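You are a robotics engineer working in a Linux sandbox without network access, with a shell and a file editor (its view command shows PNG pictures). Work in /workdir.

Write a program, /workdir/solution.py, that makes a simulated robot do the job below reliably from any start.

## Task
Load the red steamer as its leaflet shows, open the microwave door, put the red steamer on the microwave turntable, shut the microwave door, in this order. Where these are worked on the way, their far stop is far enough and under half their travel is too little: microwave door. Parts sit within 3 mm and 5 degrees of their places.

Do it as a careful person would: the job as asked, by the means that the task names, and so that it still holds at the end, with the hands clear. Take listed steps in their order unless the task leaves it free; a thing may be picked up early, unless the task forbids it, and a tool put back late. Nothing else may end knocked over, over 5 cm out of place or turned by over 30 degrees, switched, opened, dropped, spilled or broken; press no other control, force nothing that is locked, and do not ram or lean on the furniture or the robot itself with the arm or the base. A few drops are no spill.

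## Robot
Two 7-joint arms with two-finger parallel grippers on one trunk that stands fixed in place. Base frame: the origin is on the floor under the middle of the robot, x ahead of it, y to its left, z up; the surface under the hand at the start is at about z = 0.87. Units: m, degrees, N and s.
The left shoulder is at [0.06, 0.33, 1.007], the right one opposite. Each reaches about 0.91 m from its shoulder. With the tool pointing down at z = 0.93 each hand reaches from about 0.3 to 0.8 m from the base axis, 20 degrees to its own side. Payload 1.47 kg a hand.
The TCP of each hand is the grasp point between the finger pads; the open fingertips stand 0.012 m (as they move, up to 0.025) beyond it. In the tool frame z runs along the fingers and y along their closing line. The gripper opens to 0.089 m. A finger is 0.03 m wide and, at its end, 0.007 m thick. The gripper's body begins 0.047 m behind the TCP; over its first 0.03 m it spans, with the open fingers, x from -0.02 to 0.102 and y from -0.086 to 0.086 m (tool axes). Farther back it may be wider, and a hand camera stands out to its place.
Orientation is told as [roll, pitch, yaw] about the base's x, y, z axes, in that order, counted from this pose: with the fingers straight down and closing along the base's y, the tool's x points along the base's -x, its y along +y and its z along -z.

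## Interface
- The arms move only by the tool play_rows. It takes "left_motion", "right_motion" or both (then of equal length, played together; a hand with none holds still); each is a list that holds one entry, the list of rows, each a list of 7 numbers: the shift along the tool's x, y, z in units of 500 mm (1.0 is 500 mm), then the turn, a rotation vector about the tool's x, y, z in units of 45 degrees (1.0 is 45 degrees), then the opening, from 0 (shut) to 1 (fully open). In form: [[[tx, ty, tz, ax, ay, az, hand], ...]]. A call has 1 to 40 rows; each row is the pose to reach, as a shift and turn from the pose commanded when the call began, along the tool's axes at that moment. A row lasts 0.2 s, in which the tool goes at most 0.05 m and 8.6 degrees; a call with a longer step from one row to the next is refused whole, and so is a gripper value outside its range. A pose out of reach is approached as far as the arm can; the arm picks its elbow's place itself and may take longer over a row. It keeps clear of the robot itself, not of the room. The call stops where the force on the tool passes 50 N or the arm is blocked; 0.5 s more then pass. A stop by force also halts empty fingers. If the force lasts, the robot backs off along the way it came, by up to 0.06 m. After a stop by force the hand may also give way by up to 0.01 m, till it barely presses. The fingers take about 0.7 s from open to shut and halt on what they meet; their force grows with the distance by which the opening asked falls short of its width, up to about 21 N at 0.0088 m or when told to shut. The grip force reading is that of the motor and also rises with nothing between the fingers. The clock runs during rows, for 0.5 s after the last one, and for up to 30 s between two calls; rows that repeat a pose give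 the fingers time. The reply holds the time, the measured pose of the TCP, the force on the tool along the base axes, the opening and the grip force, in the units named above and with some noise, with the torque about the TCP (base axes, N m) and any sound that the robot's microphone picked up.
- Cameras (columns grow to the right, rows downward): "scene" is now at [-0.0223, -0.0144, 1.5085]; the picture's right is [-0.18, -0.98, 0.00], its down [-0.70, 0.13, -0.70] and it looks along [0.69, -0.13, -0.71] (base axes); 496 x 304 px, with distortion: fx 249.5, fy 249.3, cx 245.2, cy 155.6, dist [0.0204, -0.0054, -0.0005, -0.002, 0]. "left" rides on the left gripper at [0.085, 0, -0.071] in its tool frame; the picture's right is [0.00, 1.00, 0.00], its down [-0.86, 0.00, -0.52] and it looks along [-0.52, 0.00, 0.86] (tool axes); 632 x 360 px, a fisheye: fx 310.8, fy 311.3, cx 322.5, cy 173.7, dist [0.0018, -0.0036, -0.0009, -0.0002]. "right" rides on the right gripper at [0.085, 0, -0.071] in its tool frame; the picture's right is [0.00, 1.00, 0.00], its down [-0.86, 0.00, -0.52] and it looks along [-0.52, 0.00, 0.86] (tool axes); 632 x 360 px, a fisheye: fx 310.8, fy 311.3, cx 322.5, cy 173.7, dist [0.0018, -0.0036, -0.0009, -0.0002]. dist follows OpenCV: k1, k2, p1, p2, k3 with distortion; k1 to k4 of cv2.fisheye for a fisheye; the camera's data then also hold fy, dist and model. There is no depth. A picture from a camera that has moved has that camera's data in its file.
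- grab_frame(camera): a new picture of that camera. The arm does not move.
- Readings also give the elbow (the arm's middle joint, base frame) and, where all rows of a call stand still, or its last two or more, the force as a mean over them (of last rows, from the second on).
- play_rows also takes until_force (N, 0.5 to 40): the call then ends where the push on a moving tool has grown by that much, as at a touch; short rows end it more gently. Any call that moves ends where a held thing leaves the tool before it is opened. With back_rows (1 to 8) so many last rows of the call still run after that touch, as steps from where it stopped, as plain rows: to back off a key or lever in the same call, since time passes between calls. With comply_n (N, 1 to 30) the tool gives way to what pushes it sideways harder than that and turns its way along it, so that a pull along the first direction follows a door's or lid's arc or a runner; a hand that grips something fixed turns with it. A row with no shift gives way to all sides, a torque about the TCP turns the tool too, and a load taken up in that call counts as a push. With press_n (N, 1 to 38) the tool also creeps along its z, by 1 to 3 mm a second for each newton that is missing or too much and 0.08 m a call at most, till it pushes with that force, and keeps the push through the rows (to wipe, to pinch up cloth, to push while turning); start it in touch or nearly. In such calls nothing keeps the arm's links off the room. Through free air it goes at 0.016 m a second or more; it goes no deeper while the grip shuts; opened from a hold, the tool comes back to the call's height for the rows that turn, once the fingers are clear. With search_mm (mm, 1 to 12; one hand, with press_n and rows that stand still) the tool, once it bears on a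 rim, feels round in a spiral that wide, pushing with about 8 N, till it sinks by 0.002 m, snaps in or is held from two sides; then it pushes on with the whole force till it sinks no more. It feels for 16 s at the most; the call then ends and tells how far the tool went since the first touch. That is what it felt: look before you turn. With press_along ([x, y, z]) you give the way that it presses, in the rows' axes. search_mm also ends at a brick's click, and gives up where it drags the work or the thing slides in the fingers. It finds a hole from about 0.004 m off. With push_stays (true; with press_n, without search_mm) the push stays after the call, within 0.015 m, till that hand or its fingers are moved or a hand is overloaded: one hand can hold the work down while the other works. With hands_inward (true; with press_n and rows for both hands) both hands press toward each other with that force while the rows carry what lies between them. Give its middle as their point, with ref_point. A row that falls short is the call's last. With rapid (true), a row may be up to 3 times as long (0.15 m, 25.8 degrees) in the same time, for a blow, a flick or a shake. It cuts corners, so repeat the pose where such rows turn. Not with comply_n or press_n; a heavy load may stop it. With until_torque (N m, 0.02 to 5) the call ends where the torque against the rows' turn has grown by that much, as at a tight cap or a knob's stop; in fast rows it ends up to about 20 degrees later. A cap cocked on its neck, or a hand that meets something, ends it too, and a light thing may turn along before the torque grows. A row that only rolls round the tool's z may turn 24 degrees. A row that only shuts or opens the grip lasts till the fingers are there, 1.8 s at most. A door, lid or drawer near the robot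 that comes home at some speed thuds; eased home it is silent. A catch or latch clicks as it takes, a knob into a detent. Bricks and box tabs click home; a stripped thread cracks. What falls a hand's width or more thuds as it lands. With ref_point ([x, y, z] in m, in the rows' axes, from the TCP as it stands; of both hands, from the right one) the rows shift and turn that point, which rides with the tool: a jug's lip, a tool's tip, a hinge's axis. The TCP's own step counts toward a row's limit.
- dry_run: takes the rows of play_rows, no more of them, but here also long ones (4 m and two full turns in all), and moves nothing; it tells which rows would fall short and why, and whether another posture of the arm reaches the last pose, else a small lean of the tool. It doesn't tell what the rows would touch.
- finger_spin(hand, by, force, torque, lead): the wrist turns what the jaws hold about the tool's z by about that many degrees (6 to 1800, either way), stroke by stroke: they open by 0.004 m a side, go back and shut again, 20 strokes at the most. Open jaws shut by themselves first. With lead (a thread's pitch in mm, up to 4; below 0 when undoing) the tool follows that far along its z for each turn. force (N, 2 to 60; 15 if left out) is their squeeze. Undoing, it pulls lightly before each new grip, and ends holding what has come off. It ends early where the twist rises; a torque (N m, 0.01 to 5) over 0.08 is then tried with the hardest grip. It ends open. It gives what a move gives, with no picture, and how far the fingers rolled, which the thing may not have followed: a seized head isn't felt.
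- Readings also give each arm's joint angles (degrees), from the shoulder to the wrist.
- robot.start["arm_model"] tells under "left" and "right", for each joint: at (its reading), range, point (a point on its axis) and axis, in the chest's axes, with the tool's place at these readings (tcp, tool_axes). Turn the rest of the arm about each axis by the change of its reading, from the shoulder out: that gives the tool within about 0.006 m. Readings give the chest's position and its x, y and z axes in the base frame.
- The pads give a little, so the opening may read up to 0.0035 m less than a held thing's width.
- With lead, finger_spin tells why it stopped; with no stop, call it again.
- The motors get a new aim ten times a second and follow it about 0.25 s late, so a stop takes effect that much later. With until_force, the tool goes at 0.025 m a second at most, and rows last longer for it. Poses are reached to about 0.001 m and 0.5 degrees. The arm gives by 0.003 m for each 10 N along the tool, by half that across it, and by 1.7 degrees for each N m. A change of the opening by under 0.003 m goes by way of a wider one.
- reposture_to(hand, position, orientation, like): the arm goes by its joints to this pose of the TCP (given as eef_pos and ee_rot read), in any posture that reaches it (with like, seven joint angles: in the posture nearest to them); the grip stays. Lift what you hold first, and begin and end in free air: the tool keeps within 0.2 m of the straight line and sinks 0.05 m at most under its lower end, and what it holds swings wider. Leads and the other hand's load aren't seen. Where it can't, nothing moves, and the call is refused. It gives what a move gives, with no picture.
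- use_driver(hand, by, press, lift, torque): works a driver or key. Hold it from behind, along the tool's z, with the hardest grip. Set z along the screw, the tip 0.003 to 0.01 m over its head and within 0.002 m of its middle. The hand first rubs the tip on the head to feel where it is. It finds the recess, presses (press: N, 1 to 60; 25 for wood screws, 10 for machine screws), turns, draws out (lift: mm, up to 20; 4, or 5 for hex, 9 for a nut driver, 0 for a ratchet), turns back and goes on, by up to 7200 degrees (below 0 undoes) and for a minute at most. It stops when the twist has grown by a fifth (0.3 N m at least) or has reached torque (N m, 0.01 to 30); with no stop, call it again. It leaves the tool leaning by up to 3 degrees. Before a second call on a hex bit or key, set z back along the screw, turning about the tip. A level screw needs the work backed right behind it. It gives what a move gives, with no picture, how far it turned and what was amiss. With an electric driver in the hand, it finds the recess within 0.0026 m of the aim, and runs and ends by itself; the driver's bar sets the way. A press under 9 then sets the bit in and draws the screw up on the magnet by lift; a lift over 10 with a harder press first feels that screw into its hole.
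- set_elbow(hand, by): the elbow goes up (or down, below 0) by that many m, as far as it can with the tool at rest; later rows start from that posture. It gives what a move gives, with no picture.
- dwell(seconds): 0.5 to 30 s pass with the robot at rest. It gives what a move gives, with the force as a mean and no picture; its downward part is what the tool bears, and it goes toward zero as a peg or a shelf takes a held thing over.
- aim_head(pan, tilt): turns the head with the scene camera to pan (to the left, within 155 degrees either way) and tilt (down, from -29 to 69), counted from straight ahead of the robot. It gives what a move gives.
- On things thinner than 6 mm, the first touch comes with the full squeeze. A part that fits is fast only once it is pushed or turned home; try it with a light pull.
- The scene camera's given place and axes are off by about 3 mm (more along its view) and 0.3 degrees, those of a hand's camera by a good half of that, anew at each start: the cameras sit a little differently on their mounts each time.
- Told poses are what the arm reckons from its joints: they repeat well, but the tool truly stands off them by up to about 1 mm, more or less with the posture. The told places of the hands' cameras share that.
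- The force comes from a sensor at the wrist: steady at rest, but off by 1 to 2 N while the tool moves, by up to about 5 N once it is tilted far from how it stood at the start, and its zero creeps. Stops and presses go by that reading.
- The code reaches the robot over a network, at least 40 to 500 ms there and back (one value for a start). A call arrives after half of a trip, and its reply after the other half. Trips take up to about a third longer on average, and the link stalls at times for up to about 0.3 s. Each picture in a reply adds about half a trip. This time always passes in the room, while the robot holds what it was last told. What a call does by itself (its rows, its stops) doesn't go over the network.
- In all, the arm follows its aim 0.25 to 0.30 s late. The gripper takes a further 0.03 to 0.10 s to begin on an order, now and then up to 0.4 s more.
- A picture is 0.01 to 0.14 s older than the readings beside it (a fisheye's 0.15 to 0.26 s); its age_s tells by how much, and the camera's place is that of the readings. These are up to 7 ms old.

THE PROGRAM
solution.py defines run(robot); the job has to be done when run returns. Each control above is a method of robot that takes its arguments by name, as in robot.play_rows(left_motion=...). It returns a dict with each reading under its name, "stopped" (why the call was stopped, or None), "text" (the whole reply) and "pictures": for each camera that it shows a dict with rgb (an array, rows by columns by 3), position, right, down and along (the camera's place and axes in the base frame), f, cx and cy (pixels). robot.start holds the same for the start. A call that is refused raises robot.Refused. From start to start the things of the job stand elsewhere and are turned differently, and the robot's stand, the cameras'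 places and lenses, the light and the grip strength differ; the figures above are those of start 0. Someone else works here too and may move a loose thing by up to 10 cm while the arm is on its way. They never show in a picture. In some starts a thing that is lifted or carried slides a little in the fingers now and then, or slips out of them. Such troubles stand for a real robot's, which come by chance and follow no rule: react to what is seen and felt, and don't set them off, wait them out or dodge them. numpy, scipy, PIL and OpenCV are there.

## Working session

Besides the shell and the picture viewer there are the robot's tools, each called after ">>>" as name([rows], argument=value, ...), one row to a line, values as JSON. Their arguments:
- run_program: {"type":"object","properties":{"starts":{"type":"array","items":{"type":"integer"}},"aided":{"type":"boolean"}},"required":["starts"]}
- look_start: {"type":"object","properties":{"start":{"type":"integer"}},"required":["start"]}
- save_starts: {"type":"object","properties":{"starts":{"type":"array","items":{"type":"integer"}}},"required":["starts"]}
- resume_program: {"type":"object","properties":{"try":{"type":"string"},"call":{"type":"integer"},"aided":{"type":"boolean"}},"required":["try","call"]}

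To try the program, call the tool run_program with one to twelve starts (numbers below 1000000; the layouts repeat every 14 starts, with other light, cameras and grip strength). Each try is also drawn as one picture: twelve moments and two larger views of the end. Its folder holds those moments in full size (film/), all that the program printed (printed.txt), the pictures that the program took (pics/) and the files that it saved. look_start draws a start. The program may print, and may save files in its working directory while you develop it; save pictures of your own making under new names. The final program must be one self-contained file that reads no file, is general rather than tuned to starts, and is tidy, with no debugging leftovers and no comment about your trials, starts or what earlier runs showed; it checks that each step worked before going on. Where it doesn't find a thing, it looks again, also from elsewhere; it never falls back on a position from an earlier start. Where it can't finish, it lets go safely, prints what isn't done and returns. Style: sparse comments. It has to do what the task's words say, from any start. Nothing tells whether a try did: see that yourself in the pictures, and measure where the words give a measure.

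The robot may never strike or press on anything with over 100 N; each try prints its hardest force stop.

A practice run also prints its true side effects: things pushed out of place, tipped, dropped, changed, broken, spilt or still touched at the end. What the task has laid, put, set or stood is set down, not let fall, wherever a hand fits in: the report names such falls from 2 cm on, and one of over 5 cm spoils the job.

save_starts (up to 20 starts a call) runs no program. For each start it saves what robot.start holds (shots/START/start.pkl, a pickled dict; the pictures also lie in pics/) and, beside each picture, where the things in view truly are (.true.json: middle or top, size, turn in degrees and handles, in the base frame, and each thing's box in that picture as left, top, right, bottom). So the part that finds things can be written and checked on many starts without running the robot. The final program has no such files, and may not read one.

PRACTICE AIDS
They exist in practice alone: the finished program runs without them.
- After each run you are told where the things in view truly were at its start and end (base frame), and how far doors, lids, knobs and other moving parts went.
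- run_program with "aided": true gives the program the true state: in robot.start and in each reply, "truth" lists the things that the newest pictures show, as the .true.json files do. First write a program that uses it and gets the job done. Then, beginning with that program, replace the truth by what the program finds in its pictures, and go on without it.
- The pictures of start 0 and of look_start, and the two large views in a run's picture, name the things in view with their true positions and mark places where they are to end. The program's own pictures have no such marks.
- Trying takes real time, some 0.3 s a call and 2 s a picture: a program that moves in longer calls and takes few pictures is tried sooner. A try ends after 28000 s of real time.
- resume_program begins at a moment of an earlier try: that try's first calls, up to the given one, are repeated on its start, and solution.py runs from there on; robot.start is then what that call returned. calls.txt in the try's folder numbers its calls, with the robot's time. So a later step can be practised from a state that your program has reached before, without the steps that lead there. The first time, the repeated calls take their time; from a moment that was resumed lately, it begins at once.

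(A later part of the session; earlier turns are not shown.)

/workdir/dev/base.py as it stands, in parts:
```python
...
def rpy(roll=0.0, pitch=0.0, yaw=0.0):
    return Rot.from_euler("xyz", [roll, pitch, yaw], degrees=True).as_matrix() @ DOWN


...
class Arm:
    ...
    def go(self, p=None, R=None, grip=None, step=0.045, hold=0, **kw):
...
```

```bash
cd /workdir/runs/002_start0; ls . pics film; cat calls.txt; cut -c1-900 printed.txt | head -70
```

```text
.:
calls.txt
film
film.png
pics
printed.txt
solution.py

film:
00_0s.png
01_6s.png
02_6s.png
03_12s.png
04_12s.png
05_19s.png
06_19s.png
07_21s.png
08_21s.png
09_27s.png
10_27s.png
11_29s.png

pics:
000_left.json
000_left.png
000_right.json
000_right.png
000_scene.json
000_scene.png
003_right.json
003_right.png
007_right.json
007_right.png
010_right.json
010_right.png
013_right.json
013_right.png
017_right.json
017_right.png
020_right.json
020_right.png
025_scene.json
025_scene.png
1 2.5 s play_rows
2 4.3 s play_rows
3 4.5 s grab_frame
4 4.7 s dry_run
5 6.2 s play_rows
6 6.4 s grab_frame
7 6.6 s dry_run
8 7.7 s play_rows
9 7.9 s grab_frame
10 8.2 s dry_run
11 10.3 s play_rows
12 10.4 s grab_frame
13 10.7 s dry_run
14 11.8 s play_rows
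15 12.0 s grab_frame
16 12.3 s dry_run
17 13.6 s play_rows
18 13.7 s grab_frame
19 16.7 s play_rows
20 19.2 s play_rows
21 20.5 s aim_head
22 20.7 s grab_frame
23 22.5 s aim_head
24 24.2 s aim_head
25 27.2 s aim_head
26 29.1 s aim_head
time_s: 2.5
left_eef_pos: [0.3506, 0.1995, 1.1995]
left_ee_rot: [0.0, 0.0, -0.1]
left_force: [-0.3, 0.0, 0.1]
left_ft_torque: [0.0, -0.04, 0.0]
left_width: 0.0888
left_gripper_force: 0.1
left_joint angles: [40.7, -25.2, -10.9, 101.8, -4.8, 103.1, -150.3]
left_elbow: [0.0069, 0.389, 1.2942]
right_eef_pos: [0.3437, -0.3704, 1.2207]
right_ee_rot: [0.0, 0.0, 0.0]
right_force: [0.2, -0.4, 0.6]
right_ft_torque: [0.05, 0.03, 0.0]
right_width: 0.0888
right_gripper_force: 0.1
right_joint angles: [-67.4, -37.7, 30.6, 99.3, 19.7, 113.0, 145.7]
right_elbow: [0.03, -0.1869, 1.266]
left joints allow a turn about the tool's z of: [30.0, -360.0]
chest position: [0.0, 0.0002, 1.0071]
chest axes: [[1.0, 0.0, 0.0], [0.0, 1.0, 0.0], [0.0, 0.0, 1.0]]
head pan, tilt: [-10.3, 45.4]
{'stopped': <class 'NoneType'>, 'text': <class 'str'>, 'time_s': <class 'float'>, 'left_eef_pos': <class 'list'>, 'left_ee_rot': <class 'list'>, 'left_force': <class 'list'>, 'left_ft_torque': <class 'list'>, 'left_width': <class 'float'>, 'left_gripper_force': <class 'float'>, 'left_joint angles': <class 'list'>, 'left_elbow': <class 'list'>, 'right_eef_pos': <class 'list'>, 'right_ee_rot': <class 'list'>, 'right_force': <class 'list'>, 'right_ft_torque': <class 'list'>, 'right_width': <class 'float'>, 'right_gripper_force': <class 'float'>, 'right_joint angles': <class 'list'>, 'right_elbow': <class 'list'>, "left joints allow a turn about the tool's z of": <class 'list'>, 'chest position': <class 'list'>, 'chest axes': <class 'list'>, 'head pan, tilt': <class 'list'>, 'truth': <class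 'list'>, 'pictures': <class 'dict'>} dict_keys([])
time_s: 4.3
left_eef_pos: [0.3506, 0.1997, 1.1996]
left_ee_rot: [0.0, 0.0, 0.0]
left_force: [-0.4, -0.1, 0.0]
left_ft_torque: [0.01, -0.06, 0.0]
left_width: 0.0888
left_gripper_force: 0.1
left_joint angles: [40.7, -25.3, -10.9, 101.8, -4.8, 103.0, -150.3]
left_elbow: [0.0069, 0.389, 1.2942]
right_eef_pos: [0.5494, -0.3496, 1.1496]
right_ee_rot: [0.0, -29.8, -0.1]
right_force: [0.5, 1.2, 0.0]
right_ft_torque: [-0.12, 0.04, -0.1]
right_width: 0.0888
right_gripper_force: 0.0
right_joint angles: [-70.2, -35.3, 49.1, 115.6, 40.7, 63.1, 149.2]
right_elbow: [0.0501, -0.184, 1.2658]
right joints allow a turn about the tool's z of: [40.0, -350.0]
chest position: [0.0, 0.0002, 1.0071]
chest axes: [[1.0, 0.0, 0.0], [0.0, 1.0, 0.0], [0.0, 0.0, 1.0]]
head pan, tilt: [-10.3, 45.4]
taken
dict_keys(['stopped', 'text', 'taken', 'truth', 'pictures'])
{'stopped': None, 'text': 'every row is in reach', 'every row is in reach': '', 'truth': [{'name': 'red steamer', 'centre': [0.321, -0.358, 0.885], 'size': [0.14, 0.184, 0.03], 'yaw': 101.0, 'tilt': 0, 'foot_top_z': [0.87, 0.9], 'handles': [[0.392, -0.344, 0.887]]}, {'name': 'green steamer basket', 'centre': [0.296, -0.562, 0.899], 'size': [0.14, 0.14, 0.05], 'yaw': -87.0, 'tilt': 0, 'foot_top_z': [0.874, 0.924]}, {'name': 'corn piece', 'centre': [0.527, -0.173, 0.886], 'size': [0.041, 0.041, 0.032], 'yaw': 15.0, 'tilt': 0, 'foot_top_z': [0.87, 0.902]}, {'name': 'corn piece', 'centre': [0.74, -0.422, 0.886], 'size': [0.041, 0.041, 0.032], 'yaw': 59.0, 'tilt': 0, 'foot_top_z': [0.87, 0.902]}, {'name': 'corn piece', 'centre': [0.615, -0.356, 0.89], 'size': [0.041, 0.041, 0.032], 'yaw': -90.0, 'tilt': 0, 'foot_top_z': [0.874, 0.906]}, {'name': 'corn piece', 'centre': [0.593, -0.422, 0.89], 
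time_s: 6.2
left_eef_pos: [0.3505, 0.1993, 1.1997]
left_ee_rot: [0.0, -0.1, -0.1]
left_force: [-0.2, 0.5, 0.1]
left_ft_torque: [-0.07, -0.03, 0.0]
left_width: 0.0888
left_gripper_force: 0.0
left_joint angles: [40.8, -25.3, -10.9, 101.8, -4.8, 103.0, -150.2]
left_elbow: [0.0069, 0.389, 1.2942]
right_eef_pos: [0.7198, -0.3502, 1.1001]
right_ee_rot: [-0.2, -39.6, 0.1]
right_force: [0.2, 0.8, 0.5]
right_ft_torque: [-0.06, 0.03, -0.12]
right_width: 0.0888
right_gripper_force: 0.1
right_joint angles: [-118.7, -24.6, 105.9, 99.2, 42.9, 38.3, 151.2]
right_elbow: [0.1688, -0.236, 1.2669]
right joints allow a turn about the tool's z of: [30.0, -350.0]
chest position: [0.0, 0.0002, 1.0071]
chest axes: [[1.0, -0.0001, 0.0], [0.0001, 1.0, 0.0], [0.0, 0.0, 1.0]]
head pan, tilt: [-10.3, 45.4]
{'stopped': None, 'text': 'every row is in reach', 'every row is in reach': '', 'truth': [{'name': 'red steamer', 'centre': [0.321, -0.358, 0.885], 'size': [0.14, 0.184, 0.03], 'yaw': 101.0, 'tilt': 0, 'foot_top_z': [0.87, 0.9], 'handles': [[0.392, -0.344, 0.887]]}, {'name': 'green steamer basket', 'centre': [0.296, -0.562, 0.899], 'size': [0.14, 0.14, 0.05], 'yaw': -87.0, 'tilt': 0, 'foot_top_z': [0.874, 0.924]}, {'name': 'corn piece', 'centre': [0.527, -0.173, 0.886], 'size': [0.041, 0.041, 0.032], 'yaw': 15.0, 'tilt': 0, 'foot_top_z': [0.87, 0.902]}, {'name': 'corn piece', 'centre': [0.74, -0.422, 0.886], 'size': [0.041, 0.041, 0.032], 'yaw': 59.0, 'tilt': 0, 'foot_top_z': [0.87, 0.902]}, {'name': 'corn piece', 'centre': [0.615, -0.356, 0.89], 'size': [0.041, 0.041, 0.032], 'yaw': -90.0, 'tilt': 0, 'foot_top_z': [0.874, 0.906]}, {'name': 'corn piece', 'centre': [0.593, -0.422, 0.89], 
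time_s: 7.7
left_eef_pos: [0.3506, 0.1992, 1.2003]
```

View /workdir/runs/002_start0/film.png

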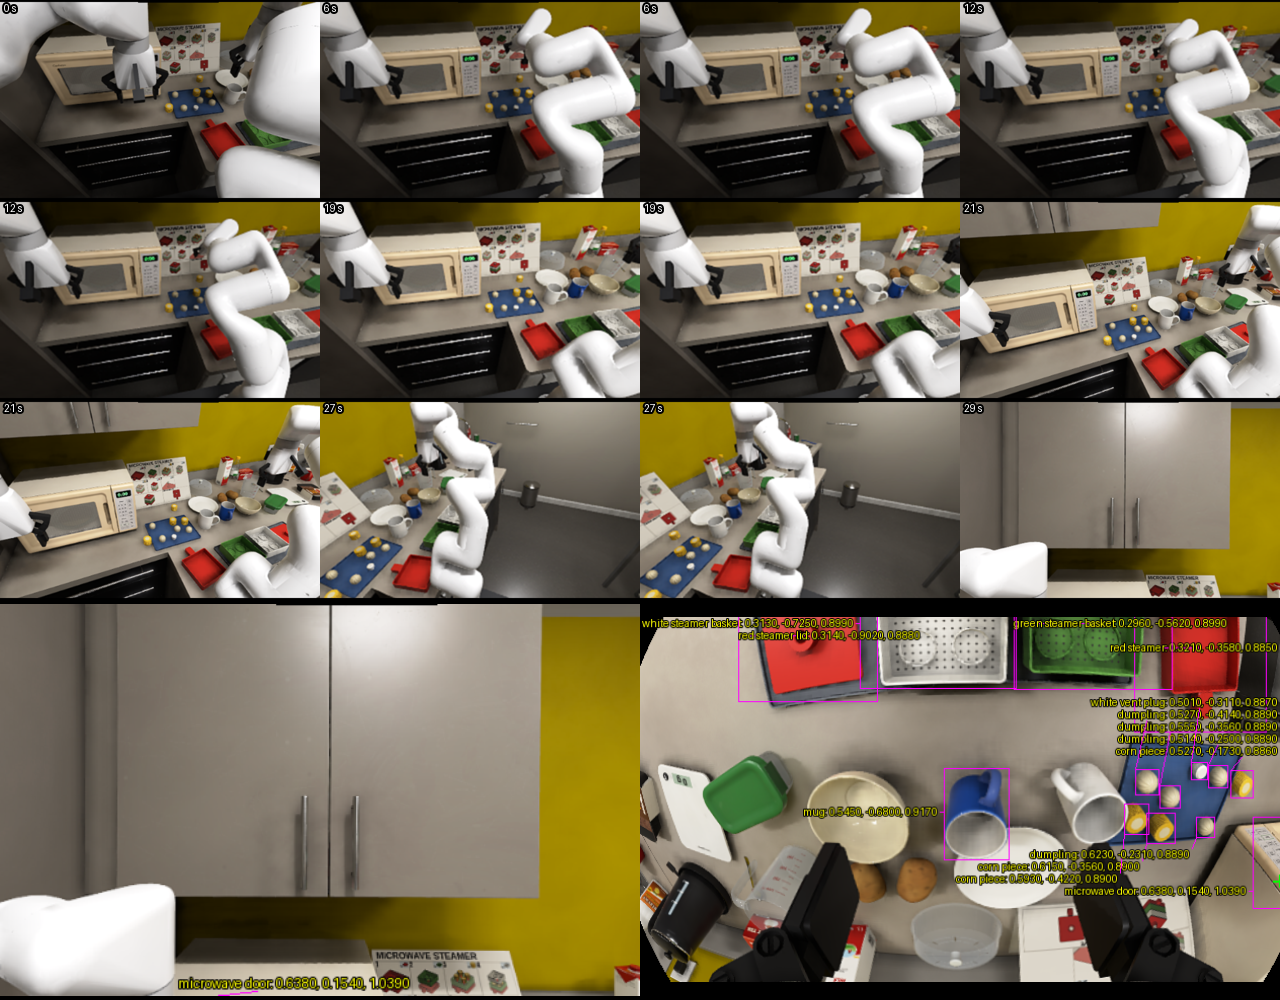

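```bash
cd /workdir; cat > dev/mv.py <<'E'
import cv2,numpy as np,sys
# usage: mv.py out cols scale files...
out,cols,sc=sys.argv[1],int(sys.argv[2]),float(sys.argv[3])
ims=[]
for f in sys.argv[4:]:
    im=cv2.imread(f)
    if ('left' in f or 'right' in f) and im.shape[:2]==(360,632): im=im[::-1,::-1]
    im=cv2.resize(im,None,fx=sc,fy=sc,interpolation=cv2.INTER_CUBIC if sc>1 else cv2.INTER_AREA)
    cv2.putText(im,'/'.join(f.split('/')[-3::2])[:-4],(3,12),0,0.45,(0,255,0),1)
    ims.append(im)
h=max(i.shape[0] for i in ims);w=max(i.shape[1] for i in ims)
rows=-(-len(ims)//cols)
M=np.zeros((rows*h,cols*w,3),np.uint8)
for k,i in enumerate(ims): M[k//cols*h:k//cols*h+i.shape[0],k%cols*w:k%cols*w+i.shape[1]]=i
cv2.imwrite('dev/v/'+out+'.png',M)
E
P=runs/002_start0/pics; python3 dev/mv.py a 2 1.5 $P/007_right.png $P/010_right.png $P/013_right.png $P/017_right.png $P/020_right.png $P/003_right.png
```

```text
(no output)
```

View /workdir/dev/v/a.png

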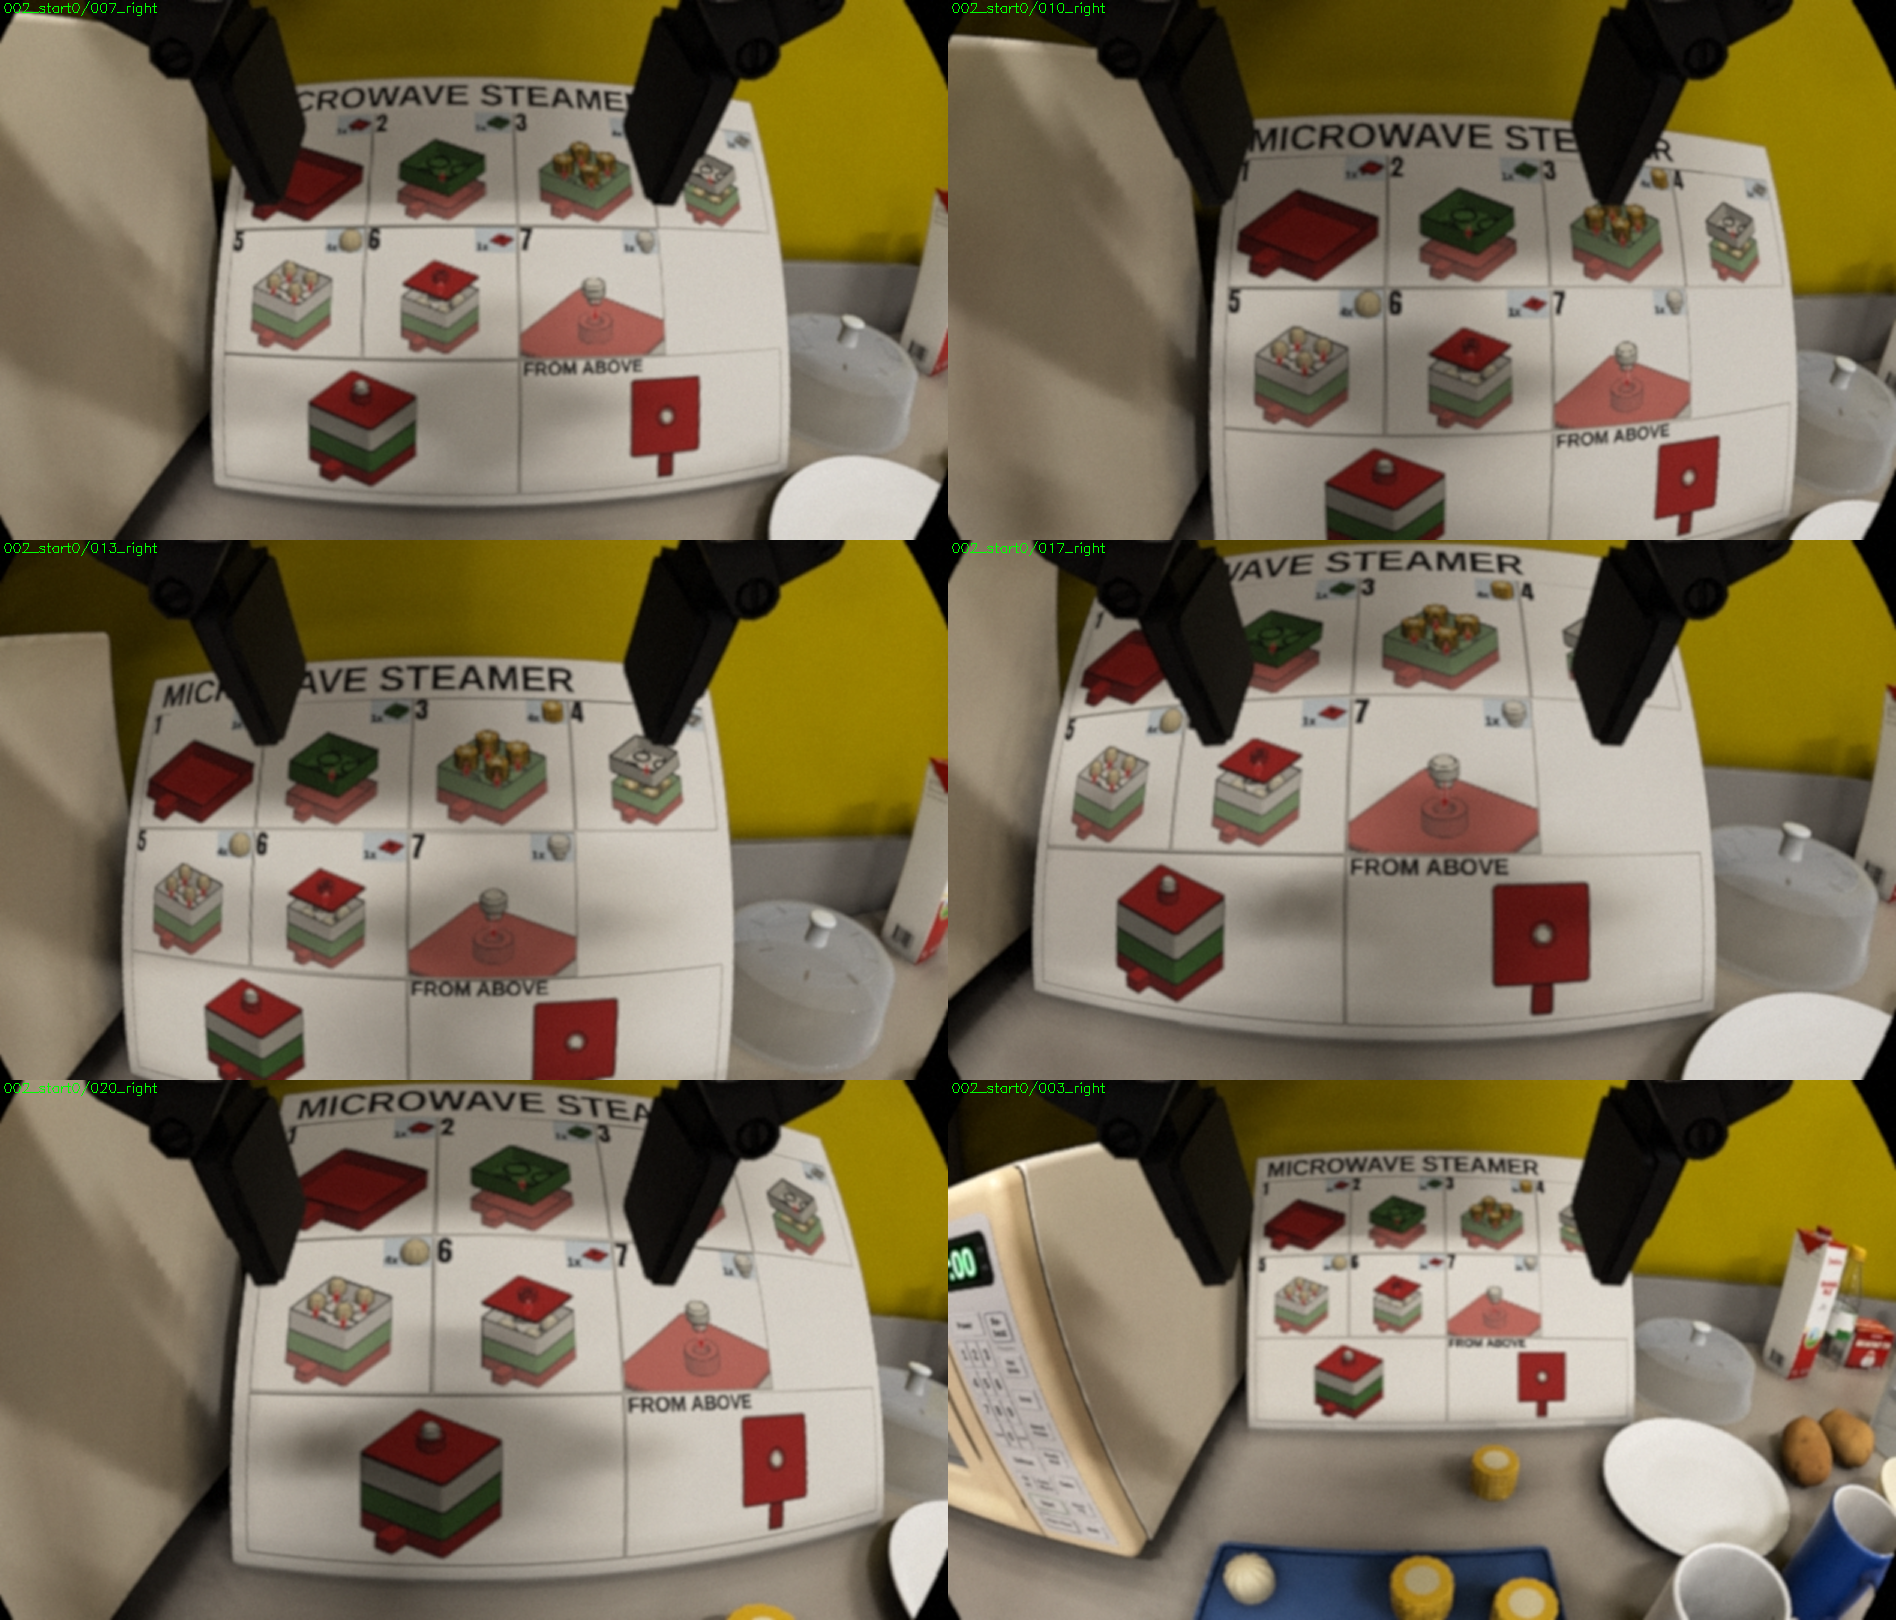

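```bash
cd /workdir; cat > dev/e2.py <<'E'

def run(robot):
    R = Arm(robot, "right"); L = Arm(robot, "left")
    def v(A, p, o, pic=True):
        r = A.go(p, rpy(*o), hold=2)
        print(A.side, p, o, r["stopped"], r[A.side+"_eef_pos"], r[A.side+"_joint angles"])
        if pic: robot.grab_frame(camera=A.side)
    v(L, [0.50, -0.02, 1.08], (0, -55, 0))
    v(L, [0.56, -0.02, 1.10], (0, -58, 0))
    v(L, [0.55, 0.04, 1.09], (0, -58, -45))
    v(L, [0.55, -0.02, 1.15], (0, 0, 0))
    v(L, [0.35, 0.15, 1.10], (0, -50, 0))
    v(L, [0.35, 0.25, 1.2], (0, 0, 0), False)
    v(R, [0.54, -0.09, 1.10], (0, -55, 45))
    v(R, [0.38, -0.34, 1.02], (0, 0, 0))
    v(R, [0.38, -0.526, 1.02], (0, 0, 0))
    v(R, [0.38, -0.696, 1.02], (0, 0, -20))
    v(R, [0.36, -0.866, 1.0], (0, 0, -30))
    v(R, [0.337, -0.866, 0.95], (0, 0, -90))
    v(R, [0.337, -0.70, 1.05], (0, 0, -90))
    v(R, [0.485, -0.314, 1.05], (0, 0, -10), False)
    v(R, [0.445, -0.314, 0.94], (0, 0, 0))
    v(R, [0.50, -0.295, 0.95], (0, 0, 0))
    v(R, [0.40, -0.3, 1.05], (0, 0, 0), False)
    v(R, [0.25, -0.32, 0.96], (0, 0, -90))
    v(R, [0.27, -0.34, 1.05], (0, 0, -180))
E
cat dev/base.py dev/e2.py > solution.py
```

```text
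(no output)
```

>>> run_program(starts=[1], aided=true)

```text
start 1: the program ran to its end; ended at 58 s after 35 calls; force stops 0; side effects: none; picture: runs/003_start1/film.png
truly, at the start (base frame, m): red steamer middle [0.343, -0.339, 0.885], turned -88.0 degrees; green steamer basket middle [0.347, -0.526, 0.899], turned -92.0 degrees; corn piece middle [0.489, -0.245, 0.89], turned 23.0 degrees; corn piece middle [0.625, -0.258, 0.89], turned -32.0 degrees; corn piece middle [0.624, -0.381, 0.89], turned -40.0 degrees; corn piece middle [0.668, -0.476, 0.886], turned -90.0 degrees; white steamer basket middle [0.342, -0.696, 0.899], turned -92.0 degrees; dumpling middle [0.555, -0.234, 0.889], turned -90.0 degrees; dumpling middle [0.555, -0.295, 0.889], turned -90.0 degrees; dumpling middle [0.734, -0.308, 0.885], turned -170.0 degrees; dumpling middle [0.555, -0.417, 0.889], turned -90.0 degrees; red steamer lid middle [0.337, -0.866, 0.888], turned -92.0 degrees; white vent plug middle [0.485, -0.314, 0.887], turned 17.0 degrees; microwave door middle [0.638, 0.154, 1.039], turned to 0.0 degrees (shut 0.0, open 100.0); one key middle [0.615, -0.066, 1.076], slid to -0.0 (shut 0.0, open 0.001); power level key middle [0.615, -0.08, 1.096], slid to -0.0 (shut 0.0, open 0.001)
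truly, at the end (base frame, m): red steamer middle [0.343, -0.339, 0.885], turned -88.0 degrees; green steamer basket middle [0.364, -0.514, 0.899], turned -91.0 degrees; corn piece middle [0.489, -0.245, 0.89], turned 23.0 degrees; corn piece middle [0.625, -0.258, 0.89], turned -32.0 degrees; corn piece middle [0.624, -0.381, 0.89], turned -40.0 degrees; corn piece middle [0.668, -0.476, 0.886], turned -90.0 degrees; white steamer basket middle [0.342, -0.696, 0.899], turned -92.0 degrees; dumpling middle [0.555, -0.234, 0.889], turned -90.0 degrees; dumpling middle [0.555, -0.295, 0.889], turned -90.0 degrees; dumpling middle [0.734, -0.308, 0.885], turned -170.0 degrees; dumpling middle [0.555, -0.417, 0.889], turned -90.0 degrees; red steamer lid middle [0.337, -0.866, 0.888], turned -92.0 degrees; white vent plug middle [0.485, -0.314, 0.887], turned 17.0 degrees; microwave door middle [0.638, 0.154, 1.039], turned to 0.0 degrees (shut 0.0, open 100.0); microwave turntable top [0.792, 0.157, 0.948], turned -90.0 degrees; lunch tray middle [0.56, -0.325, 0.876], turned -90.0 degrees
truly, parts that move: microwave door turns from 0 (shut) to 100 (open) degrees: 0 at the start, 0 to 0 on the way, 0 at the end; one key slides from 0 (shut) to 1 (open) mm: -0 at the start, -0 to -0 on the way, -0 at the end; power level key slides from 0 (shut) to 1 (open) mm: -0 at the start, -0 to -0 on the way, -0 at the end; four key slides from 0 (shut) to 1 (open) mm: -0 at the start, -0 to -0 on the way, -0 at the end; reheat key slides from 0 (shut) to 1 (open) mm: -0 at the start, -0 to -0 on the way, -0 at the end
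left [0.5, -0.02, 1.08] (0, -55, 0) None [0.4998, -0.0199, 1.079] [23.9, -6.6, 23.7, 122.3, -63.0, 40.3, -89.7]
left [0.56, -0.02, 1.1] (0, -58, 0) None [0.56, -0.0199, 1.0994] [21.5, 0.4, 21.8, 113.8, -68.3, 38.6, -90.4]
left [0.55, 0.04, 1.09] (0, -58, -45) None [0.5496, 0.0401, 1.0897] [97.1, -23.9, -69.1, 134.6, -30.3, -0.6, -176.5]
left [0.55, -0.02, 1.15] (0, 0, 0) None [0.5493, -0.0187, 1.1479] [45.9, 47.2, -51.2, 21.6, 40.1, 116.5, -153.5]
left [0.35, 0.15, 1.1] (0, -50, 0) None [0.3517, 0.1525, 1.0927] [85.2, -61.6, -18.8, 154.1, -67.3, 76.9, -95.2]
left [0.35, 0.25, 1.2] (0, 0, 0) None [0.3508, 0.2533, 1.1916] [91.6, -48.0, -36.5, 104.5, -29.5, 113.1, -128.2]
right [0.54, -0.09, 1.1] (0, -55, 45) None [0.5394, -0.0903, 1.0993] [105.5, -61.7, -67.9, 131.0, -77.7, 35.0, -151.3]
right [0.38, -0.34, 1.02] (0, 0, 0) None [0.3798, -0.3399, 1.0204] [73.2, -59.5, -48.8, 133.1, -40.4, 93.8, -140.0]
right [0.38, -0.526, 1.02] (0, 0, 0) None [0.3793, -0.5262, 1.02] [63.0, -68.2, -56.5, 122.7, -52.7, 103.3, -163.0]
right [0.38, -0.696, 1.02] (0, 0, -20) None [0.3798, -0.696, 1.0202] [63.9, -65.3, -68.7, 101.3, -60.8, 103.9, -166.6]
right [0.36, -0.866, 1.0] (0, 0, -30) None [0.3617, -0.8424, 1.0019] [81.1, -83.4, -58.1, 73.5, -92.5, 122.6, -175.3]
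right [0.337, -0.866, 0.95] (0, 0, -90) None [0.3382, -0.8432, 0.9522] [74.5, -90.4, -59.5, 83.6, -94.3, 120.5, -114.5]
right [0.337, -0.7, 1.05] (0, 0, -90) None [0.3351, -0.6769, 1.053] [72.8, -86.9, -46.6, 102.9, -74.1, 130.9, -88.2]
right [0.485, -0.314, 1.05] (0, 0, -10) None [0.4763, -0.288, 1.0529] [119.1, -78.4, -52.3, 108.4, -63.8, 120.3, -112.4]
right [0.445, -0.314, 0.94] (0, 0, 0) None [0.436, -0.2885, 0.9461] [110.3, -92.7, -58.3, 129.8, -71.2, 115.9, -117.6]
right [0.5, -0.295, 0.95] (0, 0, 0) None [0.4902, -0.2686, 0.9532] [119.0, -88.9, -61.0, 118.3, -74.3, 114.7, -120.0]
right [0.4, -0.3, 1.05] (0, 0, 0) None [0.3907, -0.276, 1.0524] [114.1, -82.6, -44.9, 122.2, -55.4, 121.8, -111.5]
right [0.25, -0.32, 0.96] (0, 0, -90) None [0.2414, -0.2982, 0.9631] [75.3, -87.7, -36.6, 158.0, -37.9, 105.5, -29.3]
right [0.27, -0.34, 1.05] (0, 0, -180) None [0.2621, -0.318, 1.053] [50.6, -65.1, -24.0, 143.2, -21.9, 99.2, 35.1]
```

```bash
cd /workdir; P=runs/003_start1/pics; F=($(ls $P/*.png | grep -v 000_)); python3 dev/mv.py a 2 1.3 ${F[@]:0:6}; python3 dev/mv.py b 3 1 ${F[@]:6:12}; ls $P | grep png | xargs
```

```text
000_left.png 000_right.png 000_scene.png 002_left.png 004_left.png 007_left.png 010_left.png 012_left.png 016_right.png 019_right.png 021_right.png 024_right.png 026_right.png 029_right.png 031_right.png 035_right.png 037_right.png 041_right.png 044_right.png
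```

View /workdir/dev/v/a.png

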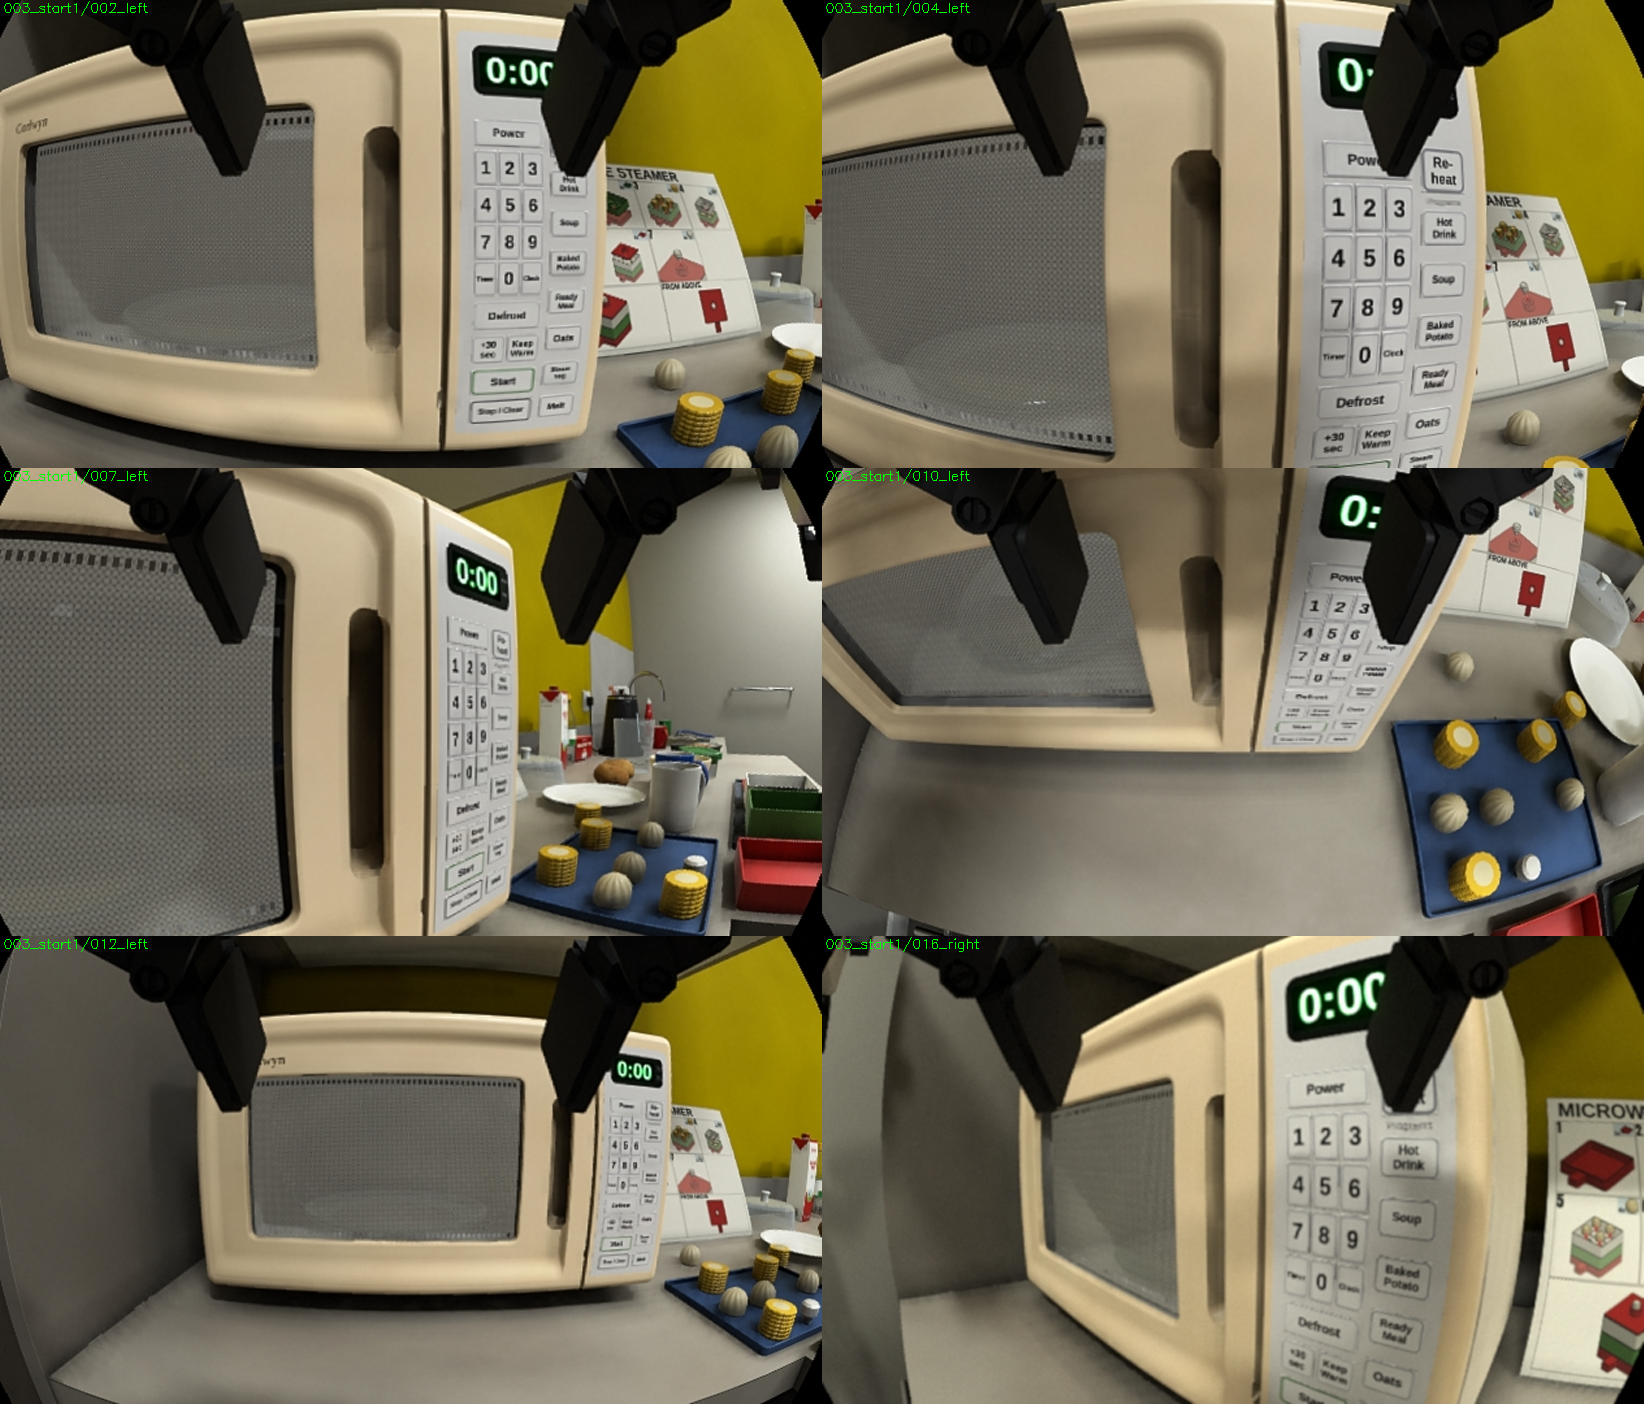

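View /workdir/dev/v/b.png

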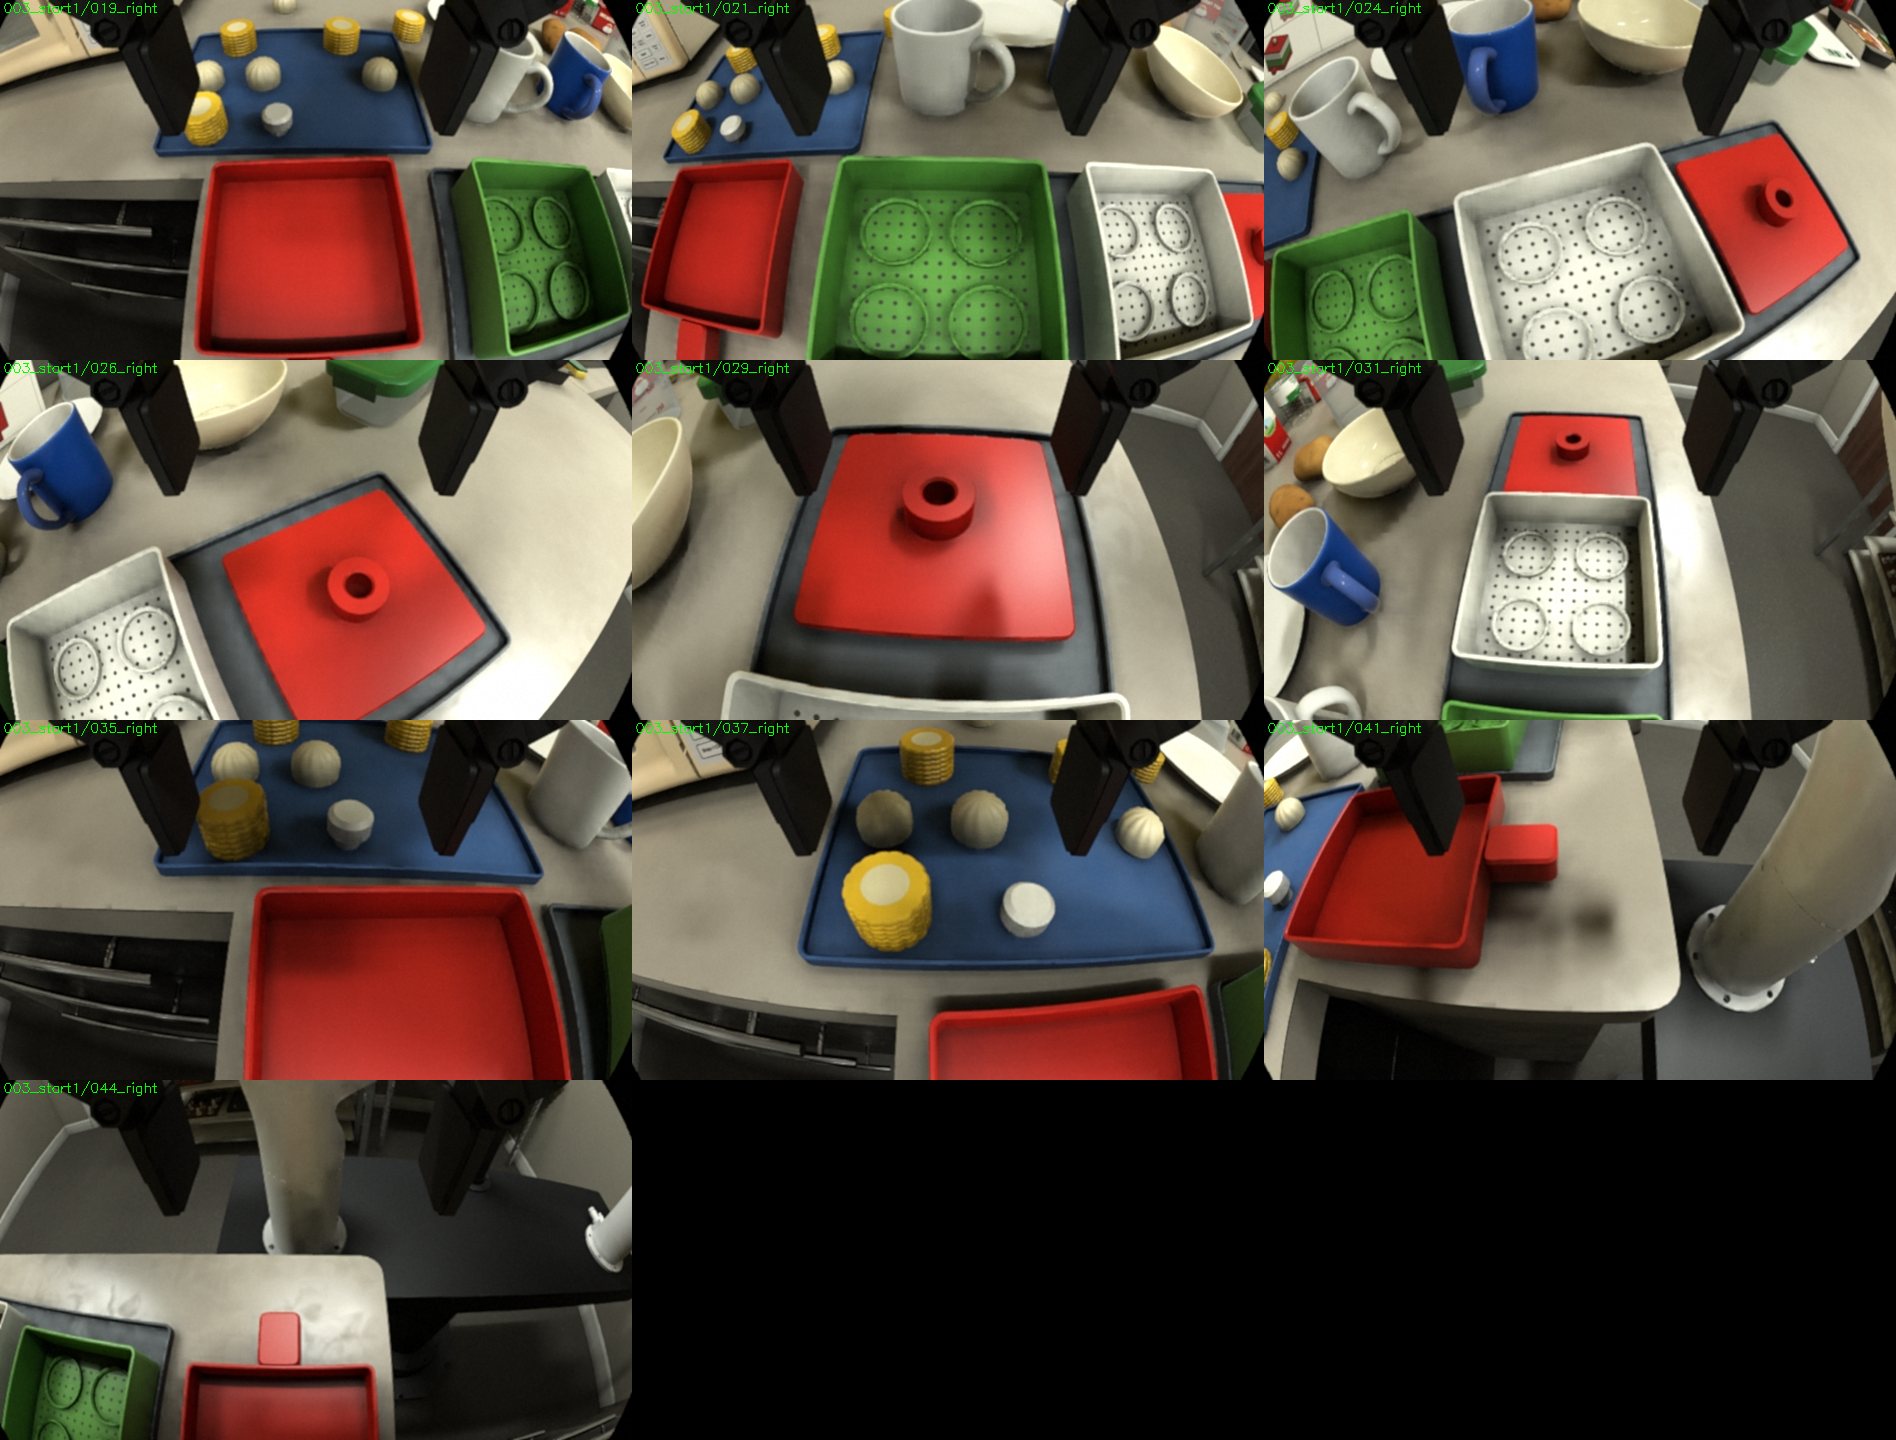

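```bash
cd /workdir; cat > dev/vt.py <<'E'
import cv2,json,numpy as np
class P:
    def __init__(s,f):
        f=f.replace('.png','')
        d=json.load(open(f+'.json')); s.d=d
        s.bgr=cv2.imread(f+'.png'); s.o=np.array(d['position'])
        A=np.array([d['right'],d['down'],d['along']]); u,_,v=np.linalg.svd(A); s.A=u@v
    def proj(s,X):
        d=s.d;c=(np.asarray(X,float)-s.o)@s.A.T;k=d['dist']
        if d['model']=='fisheye':
            r=np.hypot(c[...,0],c[...,1])+1e-12;t=np.arctan2(r,c[...,2]);t2=t*t
            g=t*(1+t2*(k[0]+t2*(k[1]+t2*(k[2]+t2*k[3]))))/r
            return np.stack([d['f']*g*c[...,0]+d['cx'],d['fy']*g*c[...,1]+d['cy']],-1)
        x,y=c[...,0]/c[...,2],c[...,1]/c[...,2];r2=x*x+y*y;g=1+k[0]*r2+k[1]*r2*r2
        return np.stack([d['f']*(x*g+2*k[2]*x*y+k[3]*(r2+2*x*x))+d['cx'],d['fy']*(y*g+k[2]*(r2+2*y*y)+2*k[3]*x*y)+d['cy']],-1)
    def ray(s,uv):
        d=s.d;K=np.array([[d['f'],0,d['cx']],[0,d['fy'],d['cy']],[0,0,1]])
        p=np.array(uv,float).reshape(-1,1,2)
        q=(cv2.fisheye.undistortPoints(p,K,np.array(d['dist'])) if d['model']=='fisheye' else cv2.undistortPoints(p,K,np.array(d['dist']))).reshape(-1,2)
        r=np.c_[q,np.ones(len(q))]@s.A
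        return r/np.linalg.norm(r,axis=1)[:,None]
    def ortho(s,o,ex,ey,w,h,res=0.0005,grid=0.01,lab=True):
        o,ex,ey=map(lambda a:np.array(a,float),(o,ex,ey))
        a=np.arange(-w/2,w/2+1e-9,res);b=np.arange(-h/2,h/2+1e-9,res)
        X=o+a[None,:,None]*ex+b[:,None,None]*ey
        uv=s.proj(X).astype(np.float32)
        im=cv2.remap(s.bgr,uv[...,0],uv[...,1],cv2.INTER_CUBIC)
        if grid:
            for i in range(-int(w/2/grid),int(w/2/grid)+1):
                for j in range(-int(h/2/grid),int(h/2/grid)+1):
                    c=(int(round((i*grid+w/2)/res)),int(round((j*grid+h/2)/res)))
                    cv2.circle(im,c,2 if (i%5==0 and j%5==0) else 0,(255,255,0),-1)
        return im
def tri(*a):
    A=np.zeros((3,3));b=np.zeros(3);L=[]
    for p,uv in a:
        r=p.ray(uv)[0];M=np.eye(3)-np.outer(r,r);A+=M;b+=M@p.o;L.append((M,p.o))
    x=np.linalg.solve(A,b)
    return x.round(4),[round(float(np.linalg.norm(M@(x-o)))*1000,1) for M,o in L]
def tile(ims,cols,name):
    h=max(i.shape[0] for i in ims)+2;w=max(i.shape[1] for i in ims)+2
    M=np.zeros((-(-len(ims)//cols)*h,cols*w,3),np.uint8)
    for k,i in enumerate(ims):
        if i.ndim==2: i=np.dstack([i]*3)
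        M[k//cols*h:k//cols*h+i.shape[0],k%cols*w:k%cols*w+i.shape[1]]=i
    cv2.imwrite('/workdir/dev/v/'+name+'.png',M)
E
cat > dev/t.py <<'E'
from vt import *
D='/workdir/runs/003_start1/pics/'
ps=[P(D+n) for n in('002_left','004_left','007_left','010_left','012_left','016_right')]
tile([p.ortho([0.617,-0.03,1.034],[0,-1,0],[0,0,-1],0.2,0.28,0.0004) for p in ps],3,'a')
ims=[]
for n,c in(('019_right',[0.343,-0.339,0.9]),('044_right',[0.28,-0.339,0.898]),('021_right',[0.364,-0.514,0.924]),('021_right',[0.364,-0.514,0.879]),('031_right',[0.342,-0.696,0.924]),('031_right',[0.342,-0.696,0.879]),('029_right',[0.337,-0.866,0.902]),('029_right',[0.337,-0.866,0.884])):
    ims.append(P(D+n).ortho(c,[0,-1,0],[-1,0,0],0.17,0.17,0.0004))
tile(ims,4,'b')
E
cd dev; python3 t.py
```

```text
(no output)
```

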